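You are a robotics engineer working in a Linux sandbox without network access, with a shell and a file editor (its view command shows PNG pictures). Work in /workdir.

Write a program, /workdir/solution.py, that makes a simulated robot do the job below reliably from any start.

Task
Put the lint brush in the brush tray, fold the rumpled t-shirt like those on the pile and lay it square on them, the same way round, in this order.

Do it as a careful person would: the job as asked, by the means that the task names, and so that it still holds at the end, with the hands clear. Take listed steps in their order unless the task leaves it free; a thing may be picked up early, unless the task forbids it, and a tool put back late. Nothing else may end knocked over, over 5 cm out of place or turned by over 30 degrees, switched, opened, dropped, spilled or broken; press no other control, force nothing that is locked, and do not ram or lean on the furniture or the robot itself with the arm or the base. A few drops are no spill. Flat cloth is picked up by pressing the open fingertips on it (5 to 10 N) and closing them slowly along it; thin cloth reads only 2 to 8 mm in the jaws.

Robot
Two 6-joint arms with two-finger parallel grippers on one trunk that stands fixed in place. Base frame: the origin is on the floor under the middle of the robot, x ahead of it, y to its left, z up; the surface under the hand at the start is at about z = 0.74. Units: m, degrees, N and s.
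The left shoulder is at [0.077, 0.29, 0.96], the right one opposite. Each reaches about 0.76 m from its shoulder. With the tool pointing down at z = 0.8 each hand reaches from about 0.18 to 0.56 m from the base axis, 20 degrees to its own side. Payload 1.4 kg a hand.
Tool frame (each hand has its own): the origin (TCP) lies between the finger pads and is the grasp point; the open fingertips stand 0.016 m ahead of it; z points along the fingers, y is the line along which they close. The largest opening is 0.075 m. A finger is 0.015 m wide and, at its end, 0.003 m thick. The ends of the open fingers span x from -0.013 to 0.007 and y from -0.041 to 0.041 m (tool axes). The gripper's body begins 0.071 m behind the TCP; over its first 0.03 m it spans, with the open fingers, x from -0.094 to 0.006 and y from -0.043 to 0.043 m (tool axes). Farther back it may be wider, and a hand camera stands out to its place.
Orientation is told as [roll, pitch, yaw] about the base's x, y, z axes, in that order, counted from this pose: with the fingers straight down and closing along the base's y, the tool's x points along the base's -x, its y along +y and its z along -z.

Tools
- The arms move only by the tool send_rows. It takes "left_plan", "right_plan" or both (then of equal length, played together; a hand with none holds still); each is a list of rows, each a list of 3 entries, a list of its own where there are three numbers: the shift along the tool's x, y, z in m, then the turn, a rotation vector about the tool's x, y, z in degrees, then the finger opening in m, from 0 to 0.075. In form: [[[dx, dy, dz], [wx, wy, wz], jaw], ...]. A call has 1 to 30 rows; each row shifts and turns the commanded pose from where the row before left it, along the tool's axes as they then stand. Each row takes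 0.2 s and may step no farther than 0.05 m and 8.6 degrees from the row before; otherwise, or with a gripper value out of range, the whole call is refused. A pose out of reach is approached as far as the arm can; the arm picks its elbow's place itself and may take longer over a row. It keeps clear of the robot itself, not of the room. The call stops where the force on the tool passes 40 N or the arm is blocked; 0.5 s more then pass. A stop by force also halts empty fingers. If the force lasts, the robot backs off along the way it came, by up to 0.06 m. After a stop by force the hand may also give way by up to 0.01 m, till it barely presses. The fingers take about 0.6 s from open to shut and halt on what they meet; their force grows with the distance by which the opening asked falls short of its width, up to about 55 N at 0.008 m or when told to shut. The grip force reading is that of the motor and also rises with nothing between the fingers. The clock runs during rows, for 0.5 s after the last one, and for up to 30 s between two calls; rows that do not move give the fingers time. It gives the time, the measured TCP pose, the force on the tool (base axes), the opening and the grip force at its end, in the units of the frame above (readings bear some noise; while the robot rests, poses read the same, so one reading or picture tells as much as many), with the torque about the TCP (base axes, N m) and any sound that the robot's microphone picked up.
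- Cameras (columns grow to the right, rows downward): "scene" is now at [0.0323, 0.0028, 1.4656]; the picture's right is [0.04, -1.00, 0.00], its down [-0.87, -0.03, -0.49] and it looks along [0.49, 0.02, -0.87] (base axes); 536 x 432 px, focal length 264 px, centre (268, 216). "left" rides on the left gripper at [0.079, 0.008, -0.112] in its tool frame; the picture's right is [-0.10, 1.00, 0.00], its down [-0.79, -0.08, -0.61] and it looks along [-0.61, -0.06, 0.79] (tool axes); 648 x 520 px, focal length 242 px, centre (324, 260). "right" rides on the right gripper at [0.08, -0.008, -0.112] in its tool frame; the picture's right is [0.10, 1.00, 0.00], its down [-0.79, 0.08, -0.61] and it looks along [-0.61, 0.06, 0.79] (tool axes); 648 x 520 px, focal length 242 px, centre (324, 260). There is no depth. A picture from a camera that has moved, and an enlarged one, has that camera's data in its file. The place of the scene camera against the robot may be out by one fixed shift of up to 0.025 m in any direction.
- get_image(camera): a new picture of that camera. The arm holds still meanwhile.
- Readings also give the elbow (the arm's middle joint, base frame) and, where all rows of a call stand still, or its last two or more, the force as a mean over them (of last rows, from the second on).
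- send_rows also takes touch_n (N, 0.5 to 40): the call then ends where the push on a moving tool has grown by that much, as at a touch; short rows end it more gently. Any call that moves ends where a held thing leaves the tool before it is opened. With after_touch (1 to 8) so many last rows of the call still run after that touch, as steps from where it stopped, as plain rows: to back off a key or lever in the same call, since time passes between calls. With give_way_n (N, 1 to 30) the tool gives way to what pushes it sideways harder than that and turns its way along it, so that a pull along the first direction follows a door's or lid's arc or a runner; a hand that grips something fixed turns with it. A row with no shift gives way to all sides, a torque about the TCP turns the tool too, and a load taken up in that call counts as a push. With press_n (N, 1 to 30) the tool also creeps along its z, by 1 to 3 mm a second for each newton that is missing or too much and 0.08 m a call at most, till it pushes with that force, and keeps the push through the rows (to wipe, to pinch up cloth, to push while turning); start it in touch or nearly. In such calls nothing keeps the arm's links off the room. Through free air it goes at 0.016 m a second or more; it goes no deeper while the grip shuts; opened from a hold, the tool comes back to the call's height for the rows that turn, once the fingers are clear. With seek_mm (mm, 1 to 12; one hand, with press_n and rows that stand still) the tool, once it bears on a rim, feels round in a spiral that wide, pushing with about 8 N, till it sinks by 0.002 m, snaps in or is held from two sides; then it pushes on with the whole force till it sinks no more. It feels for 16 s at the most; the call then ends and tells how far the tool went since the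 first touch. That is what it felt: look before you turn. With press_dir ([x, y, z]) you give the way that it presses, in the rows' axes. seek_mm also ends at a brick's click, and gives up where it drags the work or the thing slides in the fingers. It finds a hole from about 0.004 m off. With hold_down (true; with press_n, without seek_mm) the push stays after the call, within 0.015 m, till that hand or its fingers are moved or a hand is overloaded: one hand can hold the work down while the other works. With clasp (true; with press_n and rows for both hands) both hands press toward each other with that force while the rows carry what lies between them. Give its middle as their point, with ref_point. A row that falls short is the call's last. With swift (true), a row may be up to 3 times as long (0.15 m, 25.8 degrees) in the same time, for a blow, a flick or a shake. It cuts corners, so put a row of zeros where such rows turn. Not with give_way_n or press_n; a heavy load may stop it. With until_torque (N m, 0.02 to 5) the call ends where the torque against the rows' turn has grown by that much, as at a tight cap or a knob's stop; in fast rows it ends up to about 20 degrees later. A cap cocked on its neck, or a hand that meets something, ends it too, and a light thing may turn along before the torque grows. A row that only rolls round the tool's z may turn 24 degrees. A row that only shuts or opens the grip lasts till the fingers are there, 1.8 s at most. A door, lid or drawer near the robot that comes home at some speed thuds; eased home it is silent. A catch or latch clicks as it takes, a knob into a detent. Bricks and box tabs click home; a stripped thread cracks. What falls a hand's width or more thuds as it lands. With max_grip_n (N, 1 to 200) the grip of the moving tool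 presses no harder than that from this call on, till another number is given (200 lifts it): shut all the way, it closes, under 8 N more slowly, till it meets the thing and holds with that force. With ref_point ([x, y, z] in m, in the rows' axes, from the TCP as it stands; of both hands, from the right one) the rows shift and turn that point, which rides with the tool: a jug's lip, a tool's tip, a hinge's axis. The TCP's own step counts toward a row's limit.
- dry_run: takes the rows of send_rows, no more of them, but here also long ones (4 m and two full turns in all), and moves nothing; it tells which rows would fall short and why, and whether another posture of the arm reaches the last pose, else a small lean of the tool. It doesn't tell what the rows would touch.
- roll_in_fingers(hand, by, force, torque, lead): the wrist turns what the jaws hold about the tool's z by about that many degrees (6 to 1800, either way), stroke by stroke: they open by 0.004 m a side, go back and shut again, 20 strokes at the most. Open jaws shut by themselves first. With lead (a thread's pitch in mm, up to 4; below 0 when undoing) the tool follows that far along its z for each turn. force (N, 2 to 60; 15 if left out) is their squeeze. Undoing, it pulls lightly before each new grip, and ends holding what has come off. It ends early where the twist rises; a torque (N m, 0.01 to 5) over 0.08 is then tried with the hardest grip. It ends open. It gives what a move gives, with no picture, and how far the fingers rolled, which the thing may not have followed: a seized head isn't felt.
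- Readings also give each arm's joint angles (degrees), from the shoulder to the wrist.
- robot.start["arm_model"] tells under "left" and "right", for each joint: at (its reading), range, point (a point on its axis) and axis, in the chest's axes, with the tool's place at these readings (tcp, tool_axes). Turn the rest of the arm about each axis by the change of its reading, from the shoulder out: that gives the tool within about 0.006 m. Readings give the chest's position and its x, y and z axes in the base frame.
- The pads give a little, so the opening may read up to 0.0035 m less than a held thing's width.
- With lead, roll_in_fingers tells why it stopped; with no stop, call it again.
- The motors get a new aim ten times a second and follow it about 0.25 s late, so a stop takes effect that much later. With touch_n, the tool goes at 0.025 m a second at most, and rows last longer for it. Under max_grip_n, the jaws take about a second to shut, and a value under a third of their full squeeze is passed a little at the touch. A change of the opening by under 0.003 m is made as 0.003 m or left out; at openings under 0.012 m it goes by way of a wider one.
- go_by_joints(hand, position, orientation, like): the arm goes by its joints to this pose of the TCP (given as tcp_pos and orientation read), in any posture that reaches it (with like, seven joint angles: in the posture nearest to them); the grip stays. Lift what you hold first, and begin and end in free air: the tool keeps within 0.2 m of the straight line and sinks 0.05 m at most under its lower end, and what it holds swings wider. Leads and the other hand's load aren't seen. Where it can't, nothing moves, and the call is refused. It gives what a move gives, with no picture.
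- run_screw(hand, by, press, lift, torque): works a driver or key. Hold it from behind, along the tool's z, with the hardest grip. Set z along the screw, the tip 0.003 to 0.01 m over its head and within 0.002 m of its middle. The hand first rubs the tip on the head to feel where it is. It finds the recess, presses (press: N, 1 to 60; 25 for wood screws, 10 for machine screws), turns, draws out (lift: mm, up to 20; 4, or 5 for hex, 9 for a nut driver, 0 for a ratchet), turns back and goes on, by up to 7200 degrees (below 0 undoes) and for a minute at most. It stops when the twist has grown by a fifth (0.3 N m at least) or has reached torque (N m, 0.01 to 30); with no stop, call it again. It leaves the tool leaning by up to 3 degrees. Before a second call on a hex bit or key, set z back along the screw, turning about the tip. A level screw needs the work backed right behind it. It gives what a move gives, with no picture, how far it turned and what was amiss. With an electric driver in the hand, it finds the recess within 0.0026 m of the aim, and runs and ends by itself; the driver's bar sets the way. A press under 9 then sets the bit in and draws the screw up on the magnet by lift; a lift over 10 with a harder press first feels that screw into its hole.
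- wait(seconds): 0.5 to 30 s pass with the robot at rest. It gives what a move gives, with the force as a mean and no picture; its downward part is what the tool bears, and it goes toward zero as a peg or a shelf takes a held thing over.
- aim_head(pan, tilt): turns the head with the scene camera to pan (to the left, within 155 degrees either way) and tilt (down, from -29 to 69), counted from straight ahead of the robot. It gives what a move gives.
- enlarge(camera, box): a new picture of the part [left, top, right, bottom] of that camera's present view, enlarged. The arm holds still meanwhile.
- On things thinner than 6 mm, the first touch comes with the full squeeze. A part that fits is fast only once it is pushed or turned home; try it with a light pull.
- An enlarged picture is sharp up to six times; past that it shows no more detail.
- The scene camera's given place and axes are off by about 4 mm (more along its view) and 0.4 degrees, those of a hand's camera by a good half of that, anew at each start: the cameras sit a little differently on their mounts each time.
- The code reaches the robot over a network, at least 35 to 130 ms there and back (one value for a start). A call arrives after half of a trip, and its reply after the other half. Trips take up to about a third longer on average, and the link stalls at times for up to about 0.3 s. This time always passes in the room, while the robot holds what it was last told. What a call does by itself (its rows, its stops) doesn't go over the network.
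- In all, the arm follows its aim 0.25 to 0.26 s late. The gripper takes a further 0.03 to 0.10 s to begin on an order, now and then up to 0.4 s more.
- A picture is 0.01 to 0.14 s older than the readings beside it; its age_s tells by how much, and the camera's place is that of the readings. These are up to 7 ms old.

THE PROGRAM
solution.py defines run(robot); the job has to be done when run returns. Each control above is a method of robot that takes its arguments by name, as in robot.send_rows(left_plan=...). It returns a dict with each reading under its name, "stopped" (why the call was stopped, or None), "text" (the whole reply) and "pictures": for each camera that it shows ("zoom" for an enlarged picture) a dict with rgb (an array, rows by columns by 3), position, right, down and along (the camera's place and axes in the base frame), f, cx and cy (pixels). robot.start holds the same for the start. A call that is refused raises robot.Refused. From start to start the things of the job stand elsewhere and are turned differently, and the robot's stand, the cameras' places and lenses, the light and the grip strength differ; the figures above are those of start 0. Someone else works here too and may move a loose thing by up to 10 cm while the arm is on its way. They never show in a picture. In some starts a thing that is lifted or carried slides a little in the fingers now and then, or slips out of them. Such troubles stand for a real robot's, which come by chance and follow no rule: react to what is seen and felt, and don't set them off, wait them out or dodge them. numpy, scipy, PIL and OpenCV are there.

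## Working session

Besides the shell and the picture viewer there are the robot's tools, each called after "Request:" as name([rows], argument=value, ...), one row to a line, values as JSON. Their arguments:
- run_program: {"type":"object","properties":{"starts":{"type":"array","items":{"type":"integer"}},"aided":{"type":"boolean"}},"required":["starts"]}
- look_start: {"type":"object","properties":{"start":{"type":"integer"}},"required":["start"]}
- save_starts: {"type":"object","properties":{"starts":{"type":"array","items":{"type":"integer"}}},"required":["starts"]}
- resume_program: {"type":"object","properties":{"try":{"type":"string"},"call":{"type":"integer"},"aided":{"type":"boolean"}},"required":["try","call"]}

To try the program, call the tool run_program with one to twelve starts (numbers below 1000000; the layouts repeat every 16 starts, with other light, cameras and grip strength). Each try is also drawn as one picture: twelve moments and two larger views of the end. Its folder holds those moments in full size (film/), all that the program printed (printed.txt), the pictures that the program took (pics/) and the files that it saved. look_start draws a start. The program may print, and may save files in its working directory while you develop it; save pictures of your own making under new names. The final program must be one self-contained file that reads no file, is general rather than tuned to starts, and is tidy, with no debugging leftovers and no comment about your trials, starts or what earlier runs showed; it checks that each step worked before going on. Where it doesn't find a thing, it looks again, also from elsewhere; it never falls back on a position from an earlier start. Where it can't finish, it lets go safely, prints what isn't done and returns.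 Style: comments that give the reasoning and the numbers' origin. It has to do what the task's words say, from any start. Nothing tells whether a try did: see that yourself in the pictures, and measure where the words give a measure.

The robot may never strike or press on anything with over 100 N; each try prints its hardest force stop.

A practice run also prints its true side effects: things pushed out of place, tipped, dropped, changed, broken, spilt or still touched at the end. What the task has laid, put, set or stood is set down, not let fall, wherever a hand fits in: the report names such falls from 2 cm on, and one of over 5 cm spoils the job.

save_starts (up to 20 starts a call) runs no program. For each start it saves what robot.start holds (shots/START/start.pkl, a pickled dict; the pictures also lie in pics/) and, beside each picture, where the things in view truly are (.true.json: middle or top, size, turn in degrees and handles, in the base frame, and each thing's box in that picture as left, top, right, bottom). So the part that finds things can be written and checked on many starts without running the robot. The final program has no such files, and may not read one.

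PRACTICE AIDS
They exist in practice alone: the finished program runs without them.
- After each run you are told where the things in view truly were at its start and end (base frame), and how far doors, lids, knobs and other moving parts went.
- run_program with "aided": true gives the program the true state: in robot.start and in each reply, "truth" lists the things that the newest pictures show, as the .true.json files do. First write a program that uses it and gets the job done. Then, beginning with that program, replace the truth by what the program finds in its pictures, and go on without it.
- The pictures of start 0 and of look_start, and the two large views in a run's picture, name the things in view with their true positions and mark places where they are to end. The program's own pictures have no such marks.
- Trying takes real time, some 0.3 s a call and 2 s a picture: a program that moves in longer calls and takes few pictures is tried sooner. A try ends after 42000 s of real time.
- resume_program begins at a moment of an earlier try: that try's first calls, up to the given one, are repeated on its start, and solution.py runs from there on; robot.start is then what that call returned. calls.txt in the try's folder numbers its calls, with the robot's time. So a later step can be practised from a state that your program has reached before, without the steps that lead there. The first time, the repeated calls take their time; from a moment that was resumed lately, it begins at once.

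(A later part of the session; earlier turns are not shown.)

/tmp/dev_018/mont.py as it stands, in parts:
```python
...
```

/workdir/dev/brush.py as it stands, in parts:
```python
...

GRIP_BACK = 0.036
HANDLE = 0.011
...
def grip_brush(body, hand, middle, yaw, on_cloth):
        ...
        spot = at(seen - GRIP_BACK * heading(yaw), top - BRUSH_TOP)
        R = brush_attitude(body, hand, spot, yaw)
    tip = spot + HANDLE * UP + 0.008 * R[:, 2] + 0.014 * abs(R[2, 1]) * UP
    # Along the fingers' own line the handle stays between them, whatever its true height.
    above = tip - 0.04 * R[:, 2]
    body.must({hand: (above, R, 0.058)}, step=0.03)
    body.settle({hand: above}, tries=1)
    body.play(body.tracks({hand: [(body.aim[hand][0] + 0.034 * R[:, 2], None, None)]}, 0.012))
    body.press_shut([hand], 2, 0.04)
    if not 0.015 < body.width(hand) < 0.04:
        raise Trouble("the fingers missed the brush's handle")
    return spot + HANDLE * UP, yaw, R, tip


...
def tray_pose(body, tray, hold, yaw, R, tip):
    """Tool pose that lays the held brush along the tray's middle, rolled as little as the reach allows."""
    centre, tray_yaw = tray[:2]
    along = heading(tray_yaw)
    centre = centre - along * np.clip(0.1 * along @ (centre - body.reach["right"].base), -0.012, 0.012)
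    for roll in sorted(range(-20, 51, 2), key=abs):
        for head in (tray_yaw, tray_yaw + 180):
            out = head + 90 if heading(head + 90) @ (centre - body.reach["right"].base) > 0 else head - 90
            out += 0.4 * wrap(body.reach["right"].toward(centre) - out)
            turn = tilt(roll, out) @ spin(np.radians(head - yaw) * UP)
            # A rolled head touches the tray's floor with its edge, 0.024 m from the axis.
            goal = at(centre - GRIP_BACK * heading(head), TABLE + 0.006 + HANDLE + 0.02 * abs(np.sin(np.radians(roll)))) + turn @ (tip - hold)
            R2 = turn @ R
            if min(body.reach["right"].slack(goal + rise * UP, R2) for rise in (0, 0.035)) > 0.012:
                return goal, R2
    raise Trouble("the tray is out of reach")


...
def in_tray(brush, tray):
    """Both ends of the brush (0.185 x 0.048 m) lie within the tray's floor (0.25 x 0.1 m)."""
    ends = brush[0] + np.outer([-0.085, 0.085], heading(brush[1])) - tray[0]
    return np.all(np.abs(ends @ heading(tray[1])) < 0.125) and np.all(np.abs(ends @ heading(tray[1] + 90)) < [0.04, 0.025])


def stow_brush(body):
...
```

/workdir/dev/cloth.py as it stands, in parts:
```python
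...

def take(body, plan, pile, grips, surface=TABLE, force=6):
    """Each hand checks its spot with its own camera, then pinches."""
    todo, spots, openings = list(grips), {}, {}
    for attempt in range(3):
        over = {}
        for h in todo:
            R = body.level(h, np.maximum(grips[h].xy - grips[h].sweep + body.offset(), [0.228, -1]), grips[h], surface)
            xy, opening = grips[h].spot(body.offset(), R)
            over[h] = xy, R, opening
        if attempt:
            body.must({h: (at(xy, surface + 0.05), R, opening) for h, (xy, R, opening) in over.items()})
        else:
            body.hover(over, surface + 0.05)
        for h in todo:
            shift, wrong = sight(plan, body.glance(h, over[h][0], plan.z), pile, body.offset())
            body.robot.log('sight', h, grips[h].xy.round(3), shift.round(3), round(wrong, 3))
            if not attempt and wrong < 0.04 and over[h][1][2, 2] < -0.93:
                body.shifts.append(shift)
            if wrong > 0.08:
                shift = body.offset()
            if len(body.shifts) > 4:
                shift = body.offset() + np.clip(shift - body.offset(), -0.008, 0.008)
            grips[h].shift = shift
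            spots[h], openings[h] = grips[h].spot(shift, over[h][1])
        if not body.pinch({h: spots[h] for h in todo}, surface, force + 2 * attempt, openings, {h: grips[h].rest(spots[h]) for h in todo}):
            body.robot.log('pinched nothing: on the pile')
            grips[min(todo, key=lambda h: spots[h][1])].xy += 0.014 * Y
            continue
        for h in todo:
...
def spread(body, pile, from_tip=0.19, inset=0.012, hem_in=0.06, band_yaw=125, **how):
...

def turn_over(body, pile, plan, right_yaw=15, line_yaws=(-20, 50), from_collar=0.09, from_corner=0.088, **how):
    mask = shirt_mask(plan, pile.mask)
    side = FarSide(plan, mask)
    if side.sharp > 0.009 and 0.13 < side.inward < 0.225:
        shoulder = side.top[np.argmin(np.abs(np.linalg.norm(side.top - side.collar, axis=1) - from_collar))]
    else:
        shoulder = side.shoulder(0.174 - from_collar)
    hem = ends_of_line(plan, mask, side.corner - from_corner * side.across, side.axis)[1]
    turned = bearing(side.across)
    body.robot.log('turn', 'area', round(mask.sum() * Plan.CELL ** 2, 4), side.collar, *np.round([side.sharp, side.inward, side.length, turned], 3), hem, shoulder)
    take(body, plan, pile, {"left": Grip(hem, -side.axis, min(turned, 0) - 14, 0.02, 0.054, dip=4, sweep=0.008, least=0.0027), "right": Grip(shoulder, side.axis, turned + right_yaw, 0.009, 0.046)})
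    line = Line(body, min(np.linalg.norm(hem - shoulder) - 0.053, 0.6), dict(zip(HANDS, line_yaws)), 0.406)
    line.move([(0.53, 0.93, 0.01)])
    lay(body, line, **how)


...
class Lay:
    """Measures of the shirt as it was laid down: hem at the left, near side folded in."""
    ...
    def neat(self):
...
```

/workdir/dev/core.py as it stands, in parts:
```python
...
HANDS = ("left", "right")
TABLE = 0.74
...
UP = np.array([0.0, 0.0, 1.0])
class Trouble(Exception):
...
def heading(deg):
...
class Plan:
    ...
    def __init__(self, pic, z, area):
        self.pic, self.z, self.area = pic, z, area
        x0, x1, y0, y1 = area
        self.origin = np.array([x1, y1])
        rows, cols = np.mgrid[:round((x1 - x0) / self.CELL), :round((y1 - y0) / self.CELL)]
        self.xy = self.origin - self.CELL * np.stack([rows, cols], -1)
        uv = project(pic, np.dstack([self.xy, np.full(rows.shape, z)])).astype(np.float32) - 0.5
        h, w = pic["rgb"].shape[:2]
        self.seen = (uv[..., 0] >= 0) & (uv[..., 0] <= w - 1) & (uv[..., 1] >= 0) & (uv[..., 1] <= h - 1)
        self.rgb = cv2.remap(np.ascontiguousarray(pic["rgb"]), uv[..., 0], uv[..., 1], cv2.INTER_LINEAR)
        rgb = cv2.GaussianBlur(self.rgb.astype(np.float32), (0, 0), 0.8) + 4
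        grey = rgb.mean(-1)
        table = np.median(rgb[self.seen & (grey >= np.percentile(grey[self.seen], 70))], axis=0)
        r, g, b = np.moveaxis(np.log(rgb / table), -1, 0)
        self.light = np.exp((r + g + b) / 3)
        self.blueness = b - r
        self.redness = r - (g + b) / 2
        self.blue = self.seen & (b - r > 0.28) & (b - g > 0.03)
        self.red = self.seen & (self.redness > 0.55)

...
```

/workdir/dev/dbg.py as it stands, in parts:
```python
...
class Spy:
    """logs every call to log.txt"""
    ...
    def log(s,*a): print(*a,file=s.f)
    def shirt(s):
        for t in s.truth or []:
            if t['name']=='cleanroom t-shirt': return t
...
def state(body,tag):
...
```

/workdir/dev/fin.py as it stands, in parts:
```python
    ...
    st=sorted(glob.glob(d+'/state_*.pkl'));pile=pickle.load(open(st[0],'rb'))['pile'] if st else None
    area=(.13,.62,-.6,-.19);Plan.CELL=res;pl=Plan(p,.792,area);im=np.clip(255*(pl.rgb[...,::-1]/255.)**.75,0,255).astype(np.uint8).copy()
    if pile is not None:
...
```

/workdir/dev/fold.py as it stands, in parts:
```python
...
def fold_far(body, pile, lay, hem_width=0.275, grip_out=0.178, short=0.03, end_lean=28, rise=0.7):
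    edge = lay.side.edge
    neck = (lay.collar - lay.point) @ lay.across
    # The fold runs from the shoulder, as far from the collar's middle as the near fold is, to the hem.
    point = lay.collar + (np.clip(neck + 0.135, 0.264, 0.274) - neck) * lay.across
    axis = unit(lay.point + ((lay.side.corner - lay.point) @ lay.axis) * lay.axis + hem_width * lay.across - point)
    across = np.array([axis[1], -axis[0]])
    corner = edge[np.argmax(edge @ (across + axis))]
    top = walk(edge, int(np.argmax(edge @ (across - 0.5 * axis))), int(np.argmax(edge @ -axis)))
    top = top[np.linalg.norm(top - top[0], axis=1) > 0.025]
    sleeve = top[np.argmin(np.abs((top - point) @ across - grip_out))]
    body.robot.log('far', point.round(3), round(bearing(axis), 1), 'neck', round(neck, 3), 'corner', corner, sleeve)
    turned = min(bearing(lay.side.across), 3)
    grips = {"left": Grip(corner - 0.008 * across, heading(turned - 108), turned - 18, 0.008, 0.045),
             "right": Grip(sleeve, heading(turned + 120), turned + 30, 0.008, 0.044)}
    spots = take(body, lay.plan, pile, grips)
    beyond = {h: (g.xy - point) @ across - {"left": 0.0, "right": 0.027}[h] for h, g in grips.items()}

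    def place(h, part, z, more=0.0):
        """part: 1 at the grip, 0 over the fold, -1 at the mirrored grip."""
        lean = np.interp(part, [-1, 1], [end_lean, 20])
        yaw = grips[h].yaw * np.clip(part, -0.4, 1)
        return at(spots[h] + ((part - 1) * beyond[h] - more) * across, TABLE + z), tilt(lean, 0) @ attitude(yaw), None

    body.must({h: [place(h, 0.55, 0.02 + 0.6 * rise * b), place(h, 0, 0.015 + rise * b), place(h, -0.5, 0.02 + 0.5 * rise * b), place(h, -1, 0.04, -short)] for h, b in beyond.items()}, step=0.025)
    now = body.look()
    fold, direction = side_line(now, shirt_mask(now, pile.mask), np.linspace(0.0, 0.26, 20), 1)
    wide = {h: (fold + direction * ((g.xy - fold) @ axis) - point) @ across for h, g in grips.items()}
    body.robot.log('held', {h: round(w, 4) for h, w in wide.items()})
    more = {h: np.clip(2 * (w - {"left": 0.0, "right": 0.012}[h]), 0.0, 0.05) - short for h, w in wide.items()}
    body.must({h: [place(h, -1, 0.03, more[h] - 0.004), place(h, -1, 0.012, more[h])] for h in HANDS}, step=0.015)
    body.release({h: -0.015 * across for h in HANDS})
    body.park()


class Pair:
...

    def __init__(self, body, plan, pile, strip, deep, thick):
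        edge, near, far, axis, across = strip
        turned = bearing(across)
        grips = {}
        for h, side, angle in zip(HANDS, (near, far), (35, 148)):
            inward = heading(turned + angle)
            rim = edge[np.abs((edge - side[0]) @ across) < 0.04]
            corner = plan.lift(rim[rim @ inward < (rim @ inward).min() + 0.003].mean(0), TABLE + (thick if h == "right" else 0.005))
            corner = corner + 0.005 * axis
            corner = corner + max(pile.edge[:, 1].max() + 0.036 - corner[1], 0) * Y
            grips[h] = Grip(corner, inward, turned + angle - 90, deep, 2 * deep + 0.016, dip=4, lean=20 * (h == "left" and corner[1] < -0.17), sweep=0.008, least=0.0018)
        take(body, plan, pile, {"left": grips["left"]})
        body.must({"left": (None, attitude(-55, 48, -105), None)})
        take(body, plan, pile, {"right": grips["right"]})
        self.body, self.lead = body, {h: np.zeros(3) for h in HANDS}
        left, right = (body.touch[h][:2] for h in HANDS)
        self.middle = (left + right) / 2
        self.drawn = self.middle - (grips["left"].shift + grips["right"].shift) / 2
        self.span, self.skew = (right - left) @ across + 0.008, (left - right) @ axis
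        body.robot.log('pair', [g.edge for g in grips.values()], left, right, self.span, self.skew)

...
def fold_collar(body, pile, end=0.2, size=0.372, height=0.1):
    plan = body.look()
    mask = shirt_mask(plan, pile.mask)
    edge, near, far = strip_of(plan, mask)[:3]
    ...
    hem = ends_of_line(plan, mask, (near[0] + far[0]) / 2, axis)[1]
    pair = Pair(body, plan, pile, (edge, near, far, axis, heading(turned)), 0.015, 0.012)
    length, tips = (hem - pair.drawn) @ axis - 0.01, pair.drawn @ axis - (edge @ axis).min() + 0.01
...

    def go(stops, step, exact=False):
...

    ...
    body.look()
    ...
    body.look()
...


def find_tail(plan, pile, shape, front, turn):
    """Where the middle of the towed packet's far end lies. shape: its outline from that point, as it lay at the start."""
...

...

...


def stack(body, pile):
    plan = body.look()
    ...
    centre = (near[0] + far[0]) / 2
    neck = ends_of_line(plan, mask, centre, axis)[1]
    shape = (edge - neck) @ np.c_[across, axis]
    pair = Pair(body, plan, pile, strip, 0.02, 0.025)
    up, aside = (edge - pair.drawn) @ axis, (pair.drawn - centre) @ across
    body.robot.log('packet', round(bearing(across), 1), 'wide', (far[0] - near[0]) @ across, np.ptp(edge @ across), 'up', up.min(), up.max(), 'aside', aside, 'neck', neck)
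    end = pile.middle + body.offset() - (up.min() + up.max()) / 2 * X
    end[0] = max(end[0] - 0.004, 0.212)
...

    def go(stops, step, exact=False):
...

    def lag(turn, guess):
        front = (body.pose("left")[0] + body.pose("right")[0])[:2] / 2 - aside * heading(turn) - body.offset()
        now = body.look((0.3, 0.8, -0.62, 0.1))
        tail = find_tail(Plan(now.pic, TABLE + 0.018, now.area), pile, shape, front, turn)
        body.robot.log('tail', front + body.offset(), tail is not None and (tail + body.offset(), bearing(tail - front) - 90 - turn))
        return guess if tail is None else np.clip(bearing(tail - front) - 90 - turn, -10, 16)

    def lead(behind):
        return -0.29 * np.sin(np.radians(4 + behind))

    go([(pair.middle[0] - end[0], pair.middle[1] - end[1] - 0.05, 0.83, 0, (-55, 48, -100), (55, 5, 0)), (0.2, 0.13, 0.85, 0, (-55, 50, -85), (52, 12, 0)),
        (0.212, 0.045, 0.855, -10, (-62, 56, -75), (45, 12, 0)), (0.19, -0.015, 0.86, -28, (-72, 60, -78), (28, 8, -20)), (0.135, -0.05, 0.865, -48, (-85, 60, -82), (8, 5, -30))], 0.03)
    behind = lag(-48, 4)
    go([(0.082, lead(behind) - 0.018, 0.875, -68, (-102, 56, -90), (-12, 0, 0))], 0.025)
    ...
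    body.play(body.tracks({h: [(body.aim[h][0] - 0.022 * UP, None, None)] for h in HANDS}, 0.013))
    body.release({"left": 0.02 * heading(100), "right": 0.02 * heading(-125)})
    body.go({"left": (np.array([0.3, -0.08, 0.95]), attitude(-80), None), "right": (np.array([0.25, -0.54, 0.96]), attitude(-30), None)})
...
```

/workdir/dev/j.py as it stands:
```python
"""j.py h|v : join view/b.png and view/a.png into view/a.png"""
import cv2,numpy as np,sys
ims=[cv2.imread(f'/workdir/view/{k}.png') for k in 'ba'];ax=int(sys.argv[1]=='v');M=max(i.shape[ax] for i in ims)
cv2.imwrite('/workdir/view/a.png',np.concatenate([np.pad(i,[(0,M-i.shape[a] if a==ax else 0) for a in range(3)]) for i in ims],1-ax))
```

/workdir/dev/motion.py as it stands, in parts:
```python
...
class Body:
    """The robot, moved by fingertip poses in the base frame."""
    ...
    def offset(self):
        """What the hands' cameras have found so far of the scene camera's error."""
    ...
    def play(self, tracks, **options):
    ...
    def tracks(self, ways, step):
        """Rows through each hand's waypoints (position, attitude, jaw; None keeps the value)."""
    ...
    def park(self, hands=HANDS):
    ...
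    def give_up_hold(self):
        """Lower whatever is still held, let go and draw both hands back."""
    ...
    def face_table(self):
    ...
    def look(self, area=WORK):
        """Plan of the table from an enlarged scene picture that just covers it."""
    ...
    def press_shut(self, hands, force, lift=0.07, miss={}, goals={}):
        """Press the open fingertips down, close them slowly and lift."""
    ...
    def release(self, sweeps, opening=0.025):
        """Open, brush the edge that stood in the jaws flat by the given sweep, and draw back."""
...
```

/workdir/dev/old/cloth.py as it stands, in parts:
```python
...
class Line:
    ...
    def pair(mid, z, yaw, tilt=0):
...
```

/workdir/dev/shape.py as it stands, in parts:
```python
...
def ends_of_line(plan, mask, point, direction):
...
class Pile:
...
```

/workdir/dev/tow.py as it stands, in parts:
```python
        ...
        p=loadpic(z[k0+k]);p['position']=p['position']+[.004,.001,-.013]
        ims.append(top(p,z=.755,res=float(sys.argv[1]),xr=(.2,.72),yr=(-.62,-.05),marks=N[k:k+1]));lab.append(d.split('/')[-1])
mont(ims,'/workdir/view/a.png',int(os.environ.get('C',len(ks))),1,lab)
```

View /workdir/view/a.png

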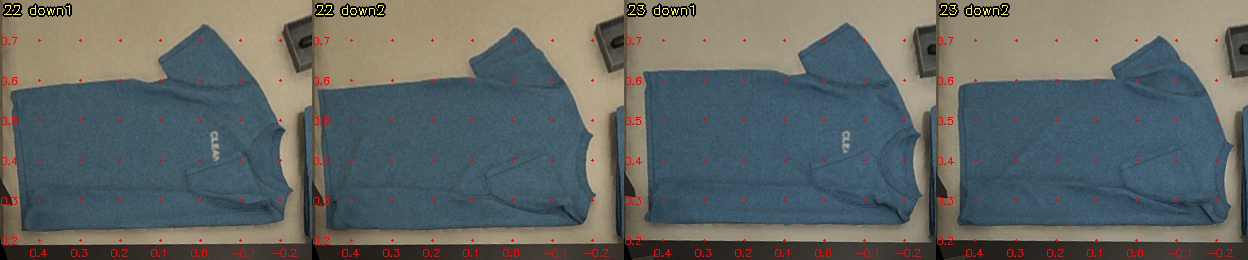

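```bash
cd /workdir/dev; mkdir -p old/v58; cp core.py motion.py brush.py shape.py cloth.py fold.py old/v58/
cat > ed.py <<'E'
def ed(f,*pairs):
    s=open('/workdir/dev/'+f).read()
    for a,b in zip(pairs[::2],pairs[1::2]):
        assert s.count(a)==1,(f,s.count(a),a)
        s=s.replace(a,b)
    open('/workdir/dev/'+f,'w').write(s)
def cut(f,a,b,new=''):
    s=open('/workdir/dev/'+f).read();i=s.index(a);j=s.index(b,i) if b else len(s)
    open('/workdir/dev/'+f,'w').write(s[:i]+new+s[j:])
E
python3 - <<'E'
from ed import *
ed('core.py','self.red = self.seen & (self.redness > 0.55)','self.red = self.seen & (self.redness > 0.55) & (rgb[..., 0] > 1.7 * rgb[..., 1])')
ed('brush.py','GRIP_BACK = 0.036','GRIP_BACK = 0.047',
 '''    along = heading(tray_yaw)
    centre = centre - along * np.clip(0.1 * along @ (centre - body.reach["right"].base), -0.012, 0.012)
''','',
 'body.press_shut([hand], 2, 0.04)','body.press_shut([hand], 5 if on_cloth else 2, 0.04)',
 'np.outer([-0.085, 0.085]','np.outer([-0.093, 0.093]','< 0.125) and np.all(np.abs(ends @ heading(tray[1] + 90)) < [0.04, 0.025])','< 0.123) and np.all(np.abs(ends @ heading(tray[1] + 90)) < [0.04, 0.027])')
ed('cloth.py','surface=TABLE, force=6):','surface=TABLE, force=6, corners=False):',
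 'if not attempt and wrong < 0.04','if not attempt and not corners and wrong < 0.04',
 'if len(body.shifts) > 4:','if len(body.shifts) > 4 and not corners:',
 'from_collar=0.09,','from_collar=0.083,',
 '0.02, 0.054, dip=4, sweep=0.008, least=0.0027)','0.033, 0.07, dip=4, sweep=0.013, least=0.0029)',
 'np.linalg.norm(hem - shoulder) - 0.053','np.linalg.norm(hem - shoulder) - 0.06')
ed('fold.py','grips["left"]})','grips["left"]}, corners=True)','grips["right"]})','grips["right"]}, corners=True)',
 'np.clip(neck + 0.135, 0.264, 0.274)','np.clip(neck + 0.136, 0.266, 0.278)','"right": 0.027}','"right": 0.032}',
 'more = {h: np.clip(2 * (w - {"left": 0.0, "right": 0.012}[h]), 0.0, 0.05)','more = {h: np.clip(2 * (w - {"left": 0.0, "right": 0.018}[h]), 0.0, 0.045)',
 'def __init__(self, body, plan, pile, strip, deep, thick):','def __init__(self, body, plan, pile, strip, deep, thick, least):','least=0.0018)','least=least)',
 '0.015, 0.012)','0.017, 0.012, 0.002)','strip, 0.02, 0.025)','strip, 0.023, 0.025, 0.003)',
 '''    neck = ends_of_line(plan, mask, centre, axis)[1]
    shape = (edge - neck) @ np.c_[across, axis]
''','',", 'neck', neck)",")",
 'end = pile.middle + body.offset() - (up.min() + up.max()) / 2 * X','end = pile.middle + body.offset() - (up.min() + up.max()) / 2 * X - 0.003 * Y')
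cut('fold.py','def find_tail','def stack')
cut('fold.py','    def lag(turn','    go([(pair.middle[0]')
cut('fold.py','    behind = lag(-48','    body.release({"left": 0.02 * heading(100)','''    body.look((0.3, 0.8, -0.62, 0.1))
    go([(0.095, -0.06, 0.87, -68, (-102, 56, -90), (-12, 0, 0)), (0.064, -0.04, 0.875, -86, (-120, 46, -102), (-28, 0, 0))], 0.022)
    body.look((0.3, 0.8, -0.62, 0.1))
    go([(0.054, -0.008, 0.87, last, (-130, 42, -112), (-32, 0, 0)), (0.022, 0, 0.82, last, (-134, 38, -128), (-32, 0, 0))], 0.015, True)
    body.look((0.3, 0.8, -0.62, 0.1))
    go([(0, 0, 0.812, last, (-136, 36, -135), (-32, 0, 0))], 0.012, True)
    body.play(body.tracks({h: [(body.aim[h][0] - 0.016 * UP, None, None)] for h in HANDS}, 0.013))
''')
E
cat > main.py <<'E'
from fold import *


def lay_out(body, pile):
    spread(body, pile)
    face_up = True
    for turns in range(7):
        body.robot.state(body, f'down{turns}')
        plan = body.look()
        lay = Lay(plan, pile)
        body.robot.log('lay', lay.face_up, lay.neat(), {k: round(float(v), 3) for k, v in lay.measures.items()})
        face_up = lay.face_up or not face_up
        if turns and not face_up and (lay.neat() or turns > 3 and lay.collar is not None):
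            return lay
        turn_over(body, pile, plan)
    raise Trouble("the t-shirt doesn't come to lie flat")


def run(robot):
    body = Body(robot)
    left = ["put the brush in its tray", "fold the t-shirt", "lay it on the pile"]
    try:
        body.face_table()
        body.park()
        stow_brush(body)
        left.pop(0)
        pile = body.pile = Pile(body.look())
        body.robot.state(body, 'brush')
        fold_far(body, pile, lay_out(body, pile))
        body.robot.state(body, 'strip')
        fold_collar(body, pile)
        body.robot.state(body, 'packet')
        left.pop(0)
        stack(body, pile)
        body.robot.state(body, 'done')
    except (Trouble, robot.Refused) as trouble:
        body.give_up_hold()
        print(f"Stopped: {trouble}. Not done: {'; '.join(left)}.")
E
python3 - <<'E'
from ed import *
ed('dbg.py','    def shirt(s):','    def state(s,body,tag): state(body,tag)\n    def shirt(s):')
E
cat > ../solution.py <<'E'
import sys;sys.path.insert(0,'/workdir/dev')
import dbg,traceback,main
def run(robot):
    robot=dbg.Spy(robot)
    try: main.run(robot)
    except Exception as e: print(repr(e),traceback.format_exc().split('\n')[-6:-3])
    b=main.Body(robot);b.face_table();b.look();b.look((.16,.62,-.6,-.2))
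E
sed -i '/find_tail/d' /tmp/simQ.py; python3 /tmp/simQ.py 2>&1 | tail -20
```

```text
[ 0.35925879 -0.40008081] 0.35367617797851564 0.28262661743164064 0.4373640716075897
-- turn from call 1
-- collar from call 22
CLOSE call 39 -0.005 Lrail-Rupper 8 [[0.27, -0.39, 0.94], [0.49, -0.39, 0.95]]
CLOSE call 40 -0.007 Lrail-Rupper 0 [[0.27, -0.39, 0.95], [0.49, -0.39, 0.95]]
CLOSE call 41 -0.017 Lrail-Rupper 4 [[0.27, -0.29, 0.93], [0.49, -0.3, 0.92]]
-- stack from call 48
CLOSE call 65 0.003 Lrail-Rupper 17 [[0.27, -0.35, 0.87], [0.42, -0.54, 0.88]]
CLOSE call 66 0.005 Lrail-Rupper 0 [[0.27, -0.35, 0.87], [0.4, -0.54, 0.88]]
CLOSE call 70 0.009 left platform 1 [[0.22, -0.28, 0.81], [0.21, -0.51, 0.81]]
CLOSE call 71 0.009 left platform 3 [[0.21, -0.26, 0.81], [0.2, -0.53, 0.81]]
137.6
```

Request:
run_program(starts=[24,25,26,27,28,29], aided=true)

```text
start 24: the program ran to its end; ended at 423 s after 261 calls; force stops 0; side effects: none; picture: runs/059_start24/film.png
truly, at the start (base frame, m): lint brush middle [0.351, 0.264, 0.752], turned -6.0 degrees; brush tray top [0.753, -0.282, 0.744], turned -85.0 degrees; cleanroom t-shirt middle [0.451, -0.041, 0.754], its own corners (two of the hem, then the upper outer ends) [[0.212, 0.164, 0.742], [0.201, -0.19, 0.764], [0.577, -0.237, 0.743], [0.594, 0.231, 0.747]], the middle of its top edge [0.597, -0.049, 0.77], 44% lying open; folded cleanroom t-shirt middle [0.367, -0.396, 0.769], turned -89.0 degrees; folded cleanroom t-shirt middle [0.385, -0.403, 0.749], turned -91.0 degrees
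truly, at the end (base frame, m): lint brush middle [0.743, -0.291, 0.756], turned -87.0 degrees; brush tray top [0.753, -0.282, 0.744], turned -85.0 degrees; cleanroom t-shirt middle [0.351, -0.391, 0.792], its own corners (two of the hem, then the upper outer ends) [[0.479, -0.35, 0.785], [0.457, -0.468, 0.791], [0.312, -0.398, 0.79], [0.443, -0.434, 0.79]], the middle of its top edge [0.542, -0.424, 0.781], 29% lying open; folded cleanroom t-shirt middle [0.367, -0.396, 0.769], turned -89.0 degrees; folded cleanroom t-shirt middle [0.385, -0.403, 0.749], turned -91.0 degrees
Brush: stopped in row 4 (right hand): the held thing left the tool; the commanded pose is now the measured one
Brush: the brush slipped out of the fingers
Brush: the brush slipped out of the fingers

start 25: the program ran to its end; ended at 336 s after 206 calls; force stops 0; side effects: none; picture: runs/059_start25/film.png
truly, at the start (base frame, m): lint brush middle [0.404, 0.315, 0.752], turned -45.0 degrees; cleanroom t-shirt middle [0.451, -0.041, 0.754], its own corners (two of the hem, then the upper outer ends) [[0.212, 0.164, 0.742], [0.201, -0.19, 0.764], [0.577, -0.237, 0.743], [0.594, 0.231, 0.747]], the middle of its top edge [0.597, -0.049, 0.77], 44% lying open; folded cleanroom t-shirt middle [0.367, -0.396, 0.769], turned -89.0 degrees; folded cleanroom t-shirt middle [0.385, -0.403, 0.749], turned -91.0 degrees
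truly, at the end (base frame, m): lint brush middle [0.701, -0.42, 0.756], turned -79.0 degrees; brush tray top [0.696, -0.401, 0.744], turned -85.0 degrees; cleanroom t-shirt middle [0.331, -0.421, 0.792], its own corners (two of the hem, then the upper outer ends) [[0.451, -0.373, 0.784], [0.442, -0.503, 0.789], [0.33, -0.415, 0.785], [0.39, -0.469, 0.797]], the middle of its top edge [0.506, -0.434, 0.781], 27% lying open; folded cleanroom t-shirt middle [0.367, -0.396, 0.769], turned -89.0 degrees; folded cleanroom t-shirt middle [0.385, -0.403, 0.749], turned -91.0 degrees

start 26: the program ran to its end; ended at 419 s after 252 calls; force stops 0; side effects: none; picture: runs/059_start26/film.png
truly, at the start (base frame, m): lint brush middle [0.452, 0.317, 0.752], turned 6.0 degrees; brush tray top [0.73, -0.36, 0.744], turned -95.0 degrees; cleanroom t-shirt middle [0.451, -0.041, 0.754], its own corners (two of the hem, then the upper outer ends) [[0.212, 0.164, 0.742], [0.201, -0.19, 0.764], [0.577, -0.237, 0.743], [0.594, 0.231, 0.747]], the middle of its top edge [0.597, -0.049, 0.77], 44% lying open; folded cleanroom t-shirt middle [0.367, -0.396, 0.769], turned -89.0 degrees; folded cleanroom t-shirt middle [0.385, -0.403, 0.749], turned -91.0 degrees
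truly, at the end (base frame, m): lint brush middle [0.733, -0.372, 0.756], turned -95.0 degrees; brush tray top [0.73, -0.36, 0.744], turned -95.0 degrees; cleanroom t-shirt middle [0.313, -0.403, 0.796], its own corners (two of the hem, then the upper outer ends) [[0.397, -0.288, 0.786], [0.472, -0.488, 0.781], [0.26, -0.445, 0.791], [0.331, -0.365, 0.784]], the middle of its top edge [0.511, -0.409, 0.782], 27% lying open; folded cleanroom t-shirt middle [0.367, -0.396, 0.769], turned -89.0 degrees; folded cleanroom t-shirt middle [0.385, -0.403, 0.749], turned -91.0 degrees

start 27: the program ran to its end; ended at 359 s after 206 calls; force stops 0; side effects: none; picture: runs/059_start27/film.png
truly, at the start (base frame, m): lint brush middle [0.47, 0.322, 0.752], turned 12.0 degrees; cleanroom t-shirt middle [0.451, -0.041, 0.754], its own corners (two of the hem, then the upper outer ends) [[0.212, 0.164, 0.742], [0.201, -0.19, 0.764], [0.577, -0.237, 0.743], [0.594, 0.231, 0.747]], the middle of its top edge [0.597, -0.049, 0.77], 44% lying open; folded cleanroom t-shirt middle [0.367, -0.396, 0.769], turned -89.0 degrees; folded cleanroom t-shirt middle [0.385, -0.403, 0.749], turned -91.0 degrees
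truly, at the end (base frame, m): lint brush middle [0.723, -0.355, 0.756], turned -106.0 degrees; brush tray top [0.723, -0.36, 0.744], turned -104.0 degrees; cleanroom t-shirt middle [0.328, -0.405, 0.794], its own corners (two of the hem, then the upper outer ends) [[0.429, -0.345, 0.785], [0.438, -0.496, 0.792], [0.327, -0.425, 0.792], [0.352, -0.407, 0.795]], the middle of its top edge [0.51, -0.39, 0.781], 28% lying open; folded cleanroom t-shirt middle [0.367, -0.396, 0.769], turned -89.0 degrees; folded cleanroom t-shirt middle [0.385, -0.403, 0.749], turned -91.0 degrees

start 28: the program ran to its end; ended at 344 s after 205 calls; force stops 0; side effects: none; picture: runs/059_start28/film.png
truly, at the start (base frame, m): lint brush middle [0.38, 0.317, 0.752], turned -44.0 degrees; brush tray top [0.699, -0.361, 0.744], turned -61.0 degrees; cleanroom t-shirt middle [0.451, -0.041, 0.754], its own corners (two of the hem, then the upper outer ends) [[0.212, 0.164, 0.742], [0.201, -0.19, 0.764], [0.577, -0.237, 0.743], [0.594, 0.231, 0.747]], the middle of its top edge [0.597, -0.049, 0.77], 44% lying open; folded cleanroom t-shirt middle [0.367, -0.396, 0.769], turned -89.0 degrees; folded cleanroom t-shirt middle [0.385, -0.403, 0.749], turned -91.0 degrees
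truly, at the end (base frame, m): lint brush middle [0.712, -0.378, 0.756], turned -67.0 degrees; brush tray top [0.699, -0.361, 0.744], turned -61.0 degrees; cleanroom t-shirt middle [0.346, -0.403, 0.793], its own corners (two of the hem, then the upper outer ends) [[0.438, -0.359, 0.784], [0.43, -0.469, 0.788], [0.313, -0.439, 0.784], [0.394, -0.454, 0.806]], the middle of its top edge [0.525, -0.423, 0.781], 27% lying open; folded cleanroom t-shirt middle [0.367, -0.396, 0.769], turned -89.0 degrees; folded cleanroom t-shirt middle [0.385, -0.403, 0.749], turned -91.0 degrees

start 29: the program ran to its end; ended at 356 s after 207 calls; force stops 0; side effects: none; picture: runs/059_start29/film.png
truly, at the start (base frame, m): lint brush middle [0.43, 0.331, 0.752], turned 23.0 degrees; brush tray top [0.697, -0.382, 0.744], turned -69.0 degrees; cleanroom t-shirt middle [0.451, -0.041, 0.754], its own corners (two of the hem, then the upper outer ends) [[0.212, 0.164, 0.742], [0.201, -0.19, 0.764], [0.577, -0.237, 0.743], [0.594, 0.231, 0.747]], the middle of its top edge [0.597, -0.049, 0.77], 44% lying open; folded cleanroom t-shirt middle [0.367, -0.396, 0.769], turned -89.0 degrees; folded cleanroom t-shirt middle [0.385, -0.403, 0.749], turned -91.0 degrees
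truly, at the end (base frame, m): lint brush middle [0.702, -0.376, 0.756], turned -75.0 degrees; brush tray top [0.697, -0.381, 0.744], turned -69.0 degrees; cleanroom t-shirt middle [0.332, -0.388, 0.792], its own corners (two of the hem, then the upper outer ends) [[0.417, -0.31, 0.785], [0.456, -0.429, 0.791], [0.309, -0.413, 0.787], [0.419, -0.431, 0.802]], the middle of its top edge [0.516, -0.394, 0.781], 28% lying open; folded cleanroom t-shirt middle [0.367, -0.396, 0.769], turned -89.0 degrees; folded cleanroom t-shirt middle [0.385, -0.403, 0.749], turned -91.0 degrees
```

```bash
cd /workdir; X1=.62 Y0=-.26 python3 dev/st.py view/b.png 6 .003 059 strip,packet; cd dev; sed -i 's/Plan(p,.792,area)/Plan(p,.785,area)/' fin.py; python3 fin.py 6 .0016 '059*'; python3 j.py v; python3 bs.py '059*'
```

```text
059_start24 b0 [0.351, 0.264] -6 tray [0.753, -0.282] -85  | al 0.008 ac -0.011 z 0.756 tilt 0 dyaw -2 0.021 0.024 0.058 0.058 0.058 0.057 0.057 0.057 0.041 0.041 0.041 (right hand): the held thing left the to
059_start25 b0 [0.404, 0.315] -45 tray [0.696, -0.401] -85  | al 0.019 ac 0.003 z 0.756 tilt 0 dyaw 6 0.021 0.023 0.023
059_start26 b0 [0.452, 0.317] 6 tray [0.73, -0.36] -95  | al 0.012 ac 0.004 z 0.756 tilt 0 dyaw 0 0.021 0.024
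059_start27 b0 [0.47, 0.322] 12 tray [0.723, -0.36] -104  | al -0.005 ac -0.001 z 0.756 tilt 0 dyaw -2 0.021 0.024
059_start28 b0 [0.38, 0.317] -44 tray [0.699, -0.361] -61  | al 0.021 ac 0.003 z 0.756 tilt 0 dyaw -6 0.021 0.024
059_start29 b0 [0.43, 0.331] 23 tray [0.697, -0.381] -69  | al -0.003 ac 0.006 z 0.756 tilt 0 dyaw -6 0.021 0.024
```

View /workdir/view/a.png

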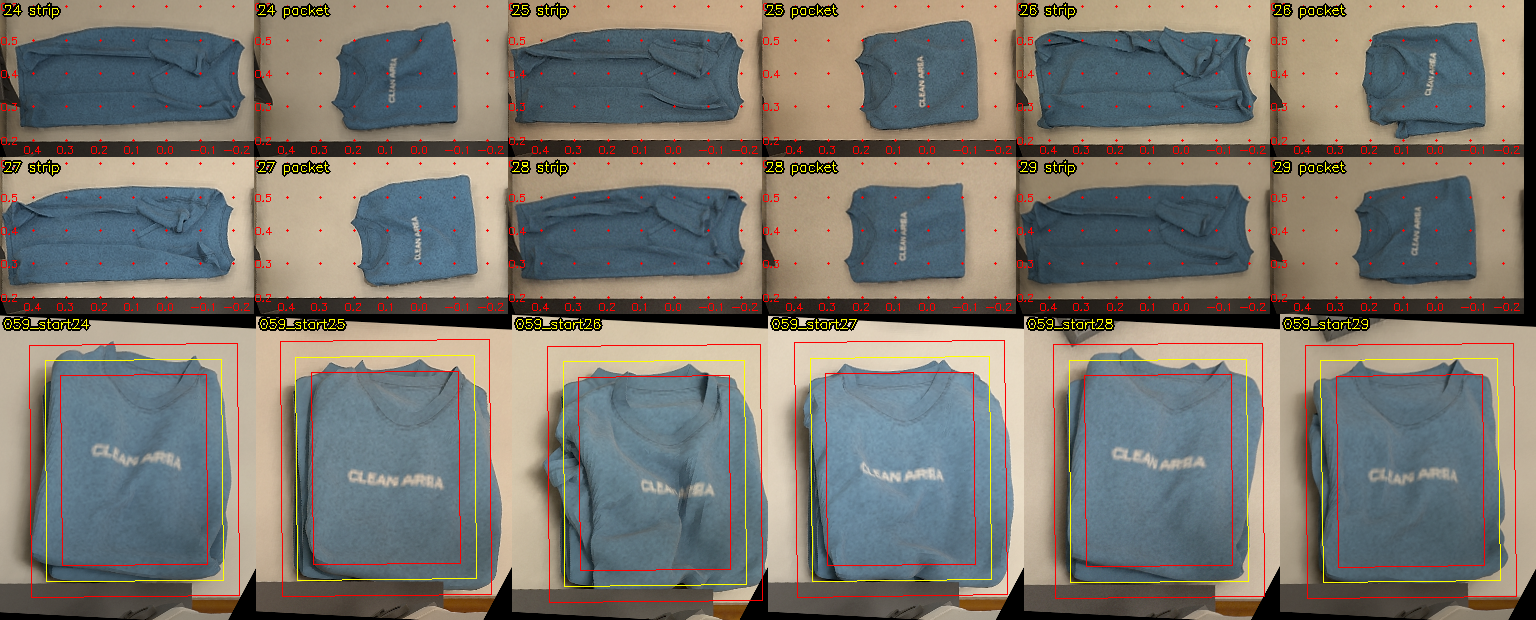

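```bash
cd /workdir; cat > dev/raw.sh <<'E'
#!/bin/bash
grep -vE '^      shirt' /workdir/runs/$1/log.txt | sed -n "/$2/,/$3/p" | sed -E 's/(\.[0-9]{3})[0-9]+/\1/g; s/ t=[0-9.None]+ real=[0-9]+//; s/send_rows //; s/.press_dir[^]]*\]//; s/_plan//g; s/, \(.brush tray.*//; s/, /,/g; s/array//g; s/; the commanded.*//'"; s/'//g" | tr -s ' ' | awk '/^ [lr] /{printf "%s",$0;next}{printf "\n%s",$0}' | cut -c1-${4:-260}
E
chmod +x dev/raw.sh; dev/raw.sh 059_start24 '^#22 ' '^#72 ' | grep -vE '^#[0-9]+ \{left' | head -60; grep -E '^(lay|pinched left)' runs/059_start26/log.txt | cut -c1-170 | head -14;  X1=.8 Y0=-.28 python3 dev/st.py view/a.png 5 .003 059 down0,down1,down2,down3,down4 26
```

```text
#22 {right: 10,press_n: 2,,max_grip_n: 35} r [0.272,0.223,0.766] [23.8,0.0,-3.5] F [-1.9,-5.1,4.7] w 0.024 g 31.3
#23 {right: 2} r [0.268,0.214,0.773] [21.2,0.6,-3.6] F [3.0,3.2,-2.7] w 0.022 g 32.4
#24 {right: 1} r [0.266,0.210,0.799] [20.4,1.0,-3.5] F [-0.2,-2.4,-4.0] w 0.022 g 32.2
#25 enlarge {camera: scene,box: [102,136,471,316]}
 things [(lint brush,[0.314,0.21,0.783],-5.0,11,[0.185,0.048,0.025])
#26 {right: 22} STOP stopped in row 4 (right hand): the held thing left the tool r [0.300,0.166,0.851] [22.9,-0.9,-10.2] F [0.5,1.0,-0.8] w 0.0 g 24.1
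#28 {right: 2} r [0.299,0.165,0.915] [22.1,-0.5,-10.1] F [-0.6,-1.6,-2.1] w 0.045 g 0.1
#30 {right: 18} r [0.179,-0.481,1.001] [0.0,-10.3,-50.3] F [3.6,-2.3,2.9] w 0.073 g 0.0
#31 enlarge {camera: scene,box: [102,136,471,316]}
 things [(lint brush,[0.309,0.242,0.752],-6.0,0,[0.185,0.048,0.025])
brush (([0.313,0.230]),-6.911) (([ 0.762,-0.287]),-85.292,0.279,0.134)
#32 {right: 10} r [0.319,-0.104,0.954] [-0.1,-0.6,19.3] F [-6.4,-4.1,-2.4] w 0.073 g 0.0
#33 {right: 11} r [0.267,0.230,0.825] [23.1,-0.4,-6.9] F [-4.4,-8.9,0.9] w 0.073 g 0.1
#34 get_image {camera: right}
pad right [0.313 0.23 ] -7 (([0.347,0.234]),-5.710,0.089)
#35 {right: 1} r [0.256,0.224,0.802] [21.9,0.0,-6.3] F [1.2,2.4,0.4] w 0.058 g 0.1
#36 {right: 3} r [0.257,0.234,0.775] [21.8,0.0,-6.0] F [-3.4,-10.5,0.1] w 0.058 g 0.1
#37 {right: 10,press_n: 2,,max_grip_n: 35} !!right hand out of reach,approached as far as the arm can: row 3 (row 3: the arm would meet the robots body; short by 0.0 m and 0.0 degrees) r [0.258,0.238,0.772] [22.7,-0.3,-5.9] F [0.2,-2.7,1.7] w 0.058 g 0.1
#38 {right: 7,press_n: 2,,max_grip_n: 35} !!right hand out of reach,approached as far as the arm can: row 1 (row 1: the arm would meet the robots body; short by 0.0 m and 0.0 degrees) r [0.258,0.239,0.771] [22.7,-0.3,-5.9] F [-1.0,-1.7,2.9] w 0.058 g 0.1
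#39 {right: 7,press_n: 2,,max_grip_n: 35} !!right hand out of reach,approached as far as the arm can: row 1 (row 1: the arm would meet the robots body; short by 0.0 m and 0.0 degrees) r [0.258,0.239,0.771] [22.7,-0.3,-5.9] F [-1.4,-1.8,2.0] w 0.058 g 0.1
#40 {right: 2} r [0.255,0.233,0.790] [20.9,0.3,-5.8] F [-2.8,-8.6,-0.5] w 0.022 g 0.1
#41 enlarge {camera: scene,box: [102,136,471,316]}
 things [(lint brush,[0.309,0.242,0.752],-6.0,0,[0.185,0.048,0.025])
#42 {right: 24} r [0.749,-0.239,0.830] [46.2,-1.3,-84.8] F [-17.6,-0.6,1.7] w 0.0 g 22.5
#44 {right: 3} r [0.749,-0.239,0.920] [56.9,-1.6,-85.2] F [1.8,0.5,-1.3] w 0.045 g 0.1
#46 {right: 16} r [0.181,-0.480,1.016] [-0.8,-10.6,-50.3] F [3.2,-2.1,3.2] w 0.072 g 0.1
#47 enlarge {camera: scene,box: [102,136,471,316]}
 things [(lint brush,[0.309,0.242,0.752],-6.0,0,[0.185,0.048,0.025])
brush (([0.313,0.230]),-6.911) (([ 0.762,-0.287]),-85.179,0.279,0.134)
#48 {right: 10} r [0.319,-0.099,0.962] [-0.4,0.1,19.4] F [-6.0,-4.6,-3.1] w 0.072 g 0.1
#49 {right: 11} r [0.267,0.231,0.836] [22.8,-0.2,-6.5] F [2.0,4.7,2.3] w 0.072 g 0.0
#50 get_image {camera: right}
pad right [0.313 0.23 ] -7 (([0.349,0.234 ]),-5.710,0.089)
#51 {right: 1} r [0.257,0.227,0.817] [22.0,0.1,-5.8] F [4.0,7.0,0.3] w 0.060 g 0.1
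#52 {right: 1} r [0.257,0.227,0.808] [22.3,0.0,-5.8] F [1.3,0.0,0.9] w 0.057 g 0.1
#53 {right: 3} r [0.256,0.234,0.770] [21.4,0.3,-5.6] F [-6.1,-12.5,2.7] w 0.057 g 0.1
#54 {right: 10,press_n: 2,,max_grip_n: 35} !!right hand out of reach,approached as far as the arm can: row 2 (row 2: the arm would meet the robots body; short by 0.0 m and 0.0 degrees) r [0.257,0.234,0.770] [21.5,0.3,-5.6] F [-5.3,-12.9,3.3] w 0.057 g 0.8
#55 {right: 7,press_n: 2,,max_grip_n: 35} !!right hand out of reach,approached as far as the arm can: row 1 (row 1: the arm would meet the robots body; short by 0.0 m and 0.0 degrees) r [0.257,0.234,0.770] [21.5,0.3,-5.6] F [-2.9,-7.4,3.0] w 0.057 g 0.2
#56 {right: 7,press_n: 2,,max_grip_n: 35} !!right hand out of reach,approached as far as the arm can: row 1 (row 1: the arm would meet the robots body; short by 0.0 m and 0.0 degrees) r [0.257,0.234,0.770] [21.5,0.3,-5.6] F [-3.5,-8.3,3.5] w 0.057 g 0.3
#57 {right: 2} r [0.256,0.231,0.786] [20.1,0.9,-5.6] F [-1.7,-2.0,-1.0] w 0.029 g 0.0
#58 enlarge {camera: scene,box: [102,136,471,316]}
 things [(lint brush,[0.309,0.242,0.752],-6.0,0,[0.185,0.048,0.025])
#59 {right: 24} r [0.749,-0.238,0.831] [46.8,-0.8,-84.8] F [-15.5,1.0,1.1] w 0.0 g 25.0
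#61 {right: 3} r [0.748,-0.239,0.924] [57.3,-0.8,-85.6] F [9.6,0.8,0.6] w 0.045 g 0.0
#63 {right: 16} r [0.177,-0.478,1.011] [-0.3,-10.4,-50.2] F [1.3,-0.5,0.7] w 0.072 g 0.1
#64 enlarge {camera: scene,box: [102,136,471,316]}
 things [(lint brush,[0.309,0.242,0.752],-6.0,0,[0.185,0.048,0.025])
brush (([0.313,0.230 ]),-7.125) (([ 0.762,-0.287]),-85.120,0.279,0.134)
#65 {right: 10} r [0.317,-0.101,0.963] [-0.3,-0.7,19.2] F [-6.4,-5.0,-4.0] w 0.072 g 0.0
#66 {right: 11} r [0.266,0.232,0.834] [22.4,-0.3,-6.8] F [-0.6,-1.4,1.2] w 0.072 g 0.1
#67 get_image {camera: right}
pad right [0.313 0.23 ] -7 (([0.349,0.234]),-5.710,0.090)
#68 {right: 1} r [0.257,0.225,0.808] [21.2,0.1,-6.2] F [-3.5,-5.6,-0.7] w 0.058 g 0.1
#69 {right: 1} r [0.258,0.226,0.808] [21.6,-0.1,-6.2] F [-1.1,-2.5,1.8] w 0.058 g 0.1
#70 {right: 3} r [0.260,0.237,0.779] [21.6,-0.1,-5.9] F [-3.4,-7.1,1.6] w 0.058 g 0.1
#71 {right: 10,press_n: 2,,max_grip_n: 35} !!right hand out of reach,approached as far as the arm can: row 5 (row 5: the arm would meet the robots body; short by 0.002 m and 0.0 degrees) r [0.261,0.242,0.770] [22.8,-0.5,-5.9] F [-0.9,-2.6,1.4] w 0.041 g 0.1
#72 {right: 7,press_n: 2,,max_grip_n: 35} !!right hand out of reach,approached as far as the arm can: row 1 (row 1: the arm would meet the robots body; short by 0.0 m and 0.0 degrees)
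pinched left deep 0.0222 of 0.008 width 0.0035
lay False False {'area': 0.257, 'skew': -2.278, 'wide': 0.387, 'collar': 0.089, 'sleeve': 0.098, 'rough': 0.014, 'turned': -0.051, 'white': 0.0}
pinched left deep 0.0362 of 0.033 width 0.004
lay True False {'area': 0.264, 'skew': 4.19, 'wide': 0.341, 'collar': 0.149, 'sleeve': 0.106, 'rough': 0.011, 'turned': 0.581, 'white': 69.0}
pinched left deep 0.0486 of 0.033 width 0.0035
lay False False {'area': 0.25, 'skew': 4.403, 'wide': 0.329, 'collar': 0.126, 'sleeve': 0.105, 'rough': 0.014, 'turned': 0.473, 'white': 0.0}
pinched left deep 0.0415 of 0.033 width 0.0047
lay False False {'area': 0.225, 'skew': 8.214, 'wide': 0.3, 'collar': 0.0, 'sleeve': 0.019, 'rough': 0.013, 'turned': 0.311, 'white': 0.0}
pinched left deep 0.0511 of 0.033 width 0.003
lay False False {'area': 0.233, 'skew': 4.298, 'wide': 0.311, 'collar': 0.148, 'sleeve': 0.135, 'rough': 0.024, 'turned': -0.179, 'white': 0.0}
pinched left deep 0.0133 of 0.008 width 0.0027
pinched left deep 0.0173 of 0.017 width 0.0035
pinched left deep 0.0247 of 0.023 width 0.0055
```

View /workdir/view/a.png

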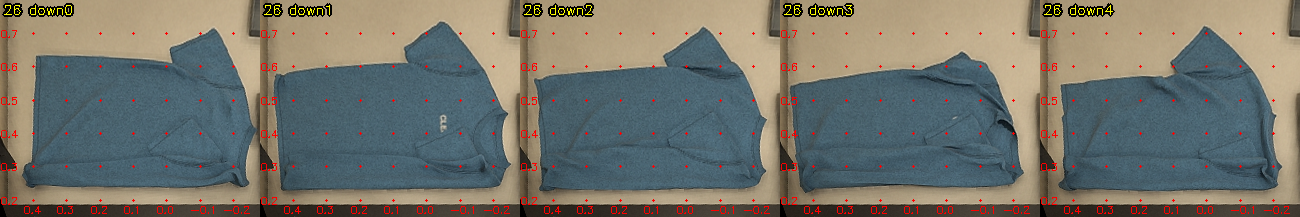

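```bash
cd /workdir/dev; sed -i 's/xr=(.2,.72),yr=(-.62,-.05)/xr=(.16,.66),yr=(-.62,-.16)/; s/z=.755/z=.785/' tow.py; K=1,2 C=6 python3 tow.py .0018 '059_start2[45789]' ; ls ../runs/059_start25/film
```

```text
00_0s.png
01_19s.png
02_42s.png
03_72s.png
04_91s.png
05_116s.png
06_137s.png
07_174s.png
08_197s.png
09_244s.png
10_291s.png
11_336s.png
```

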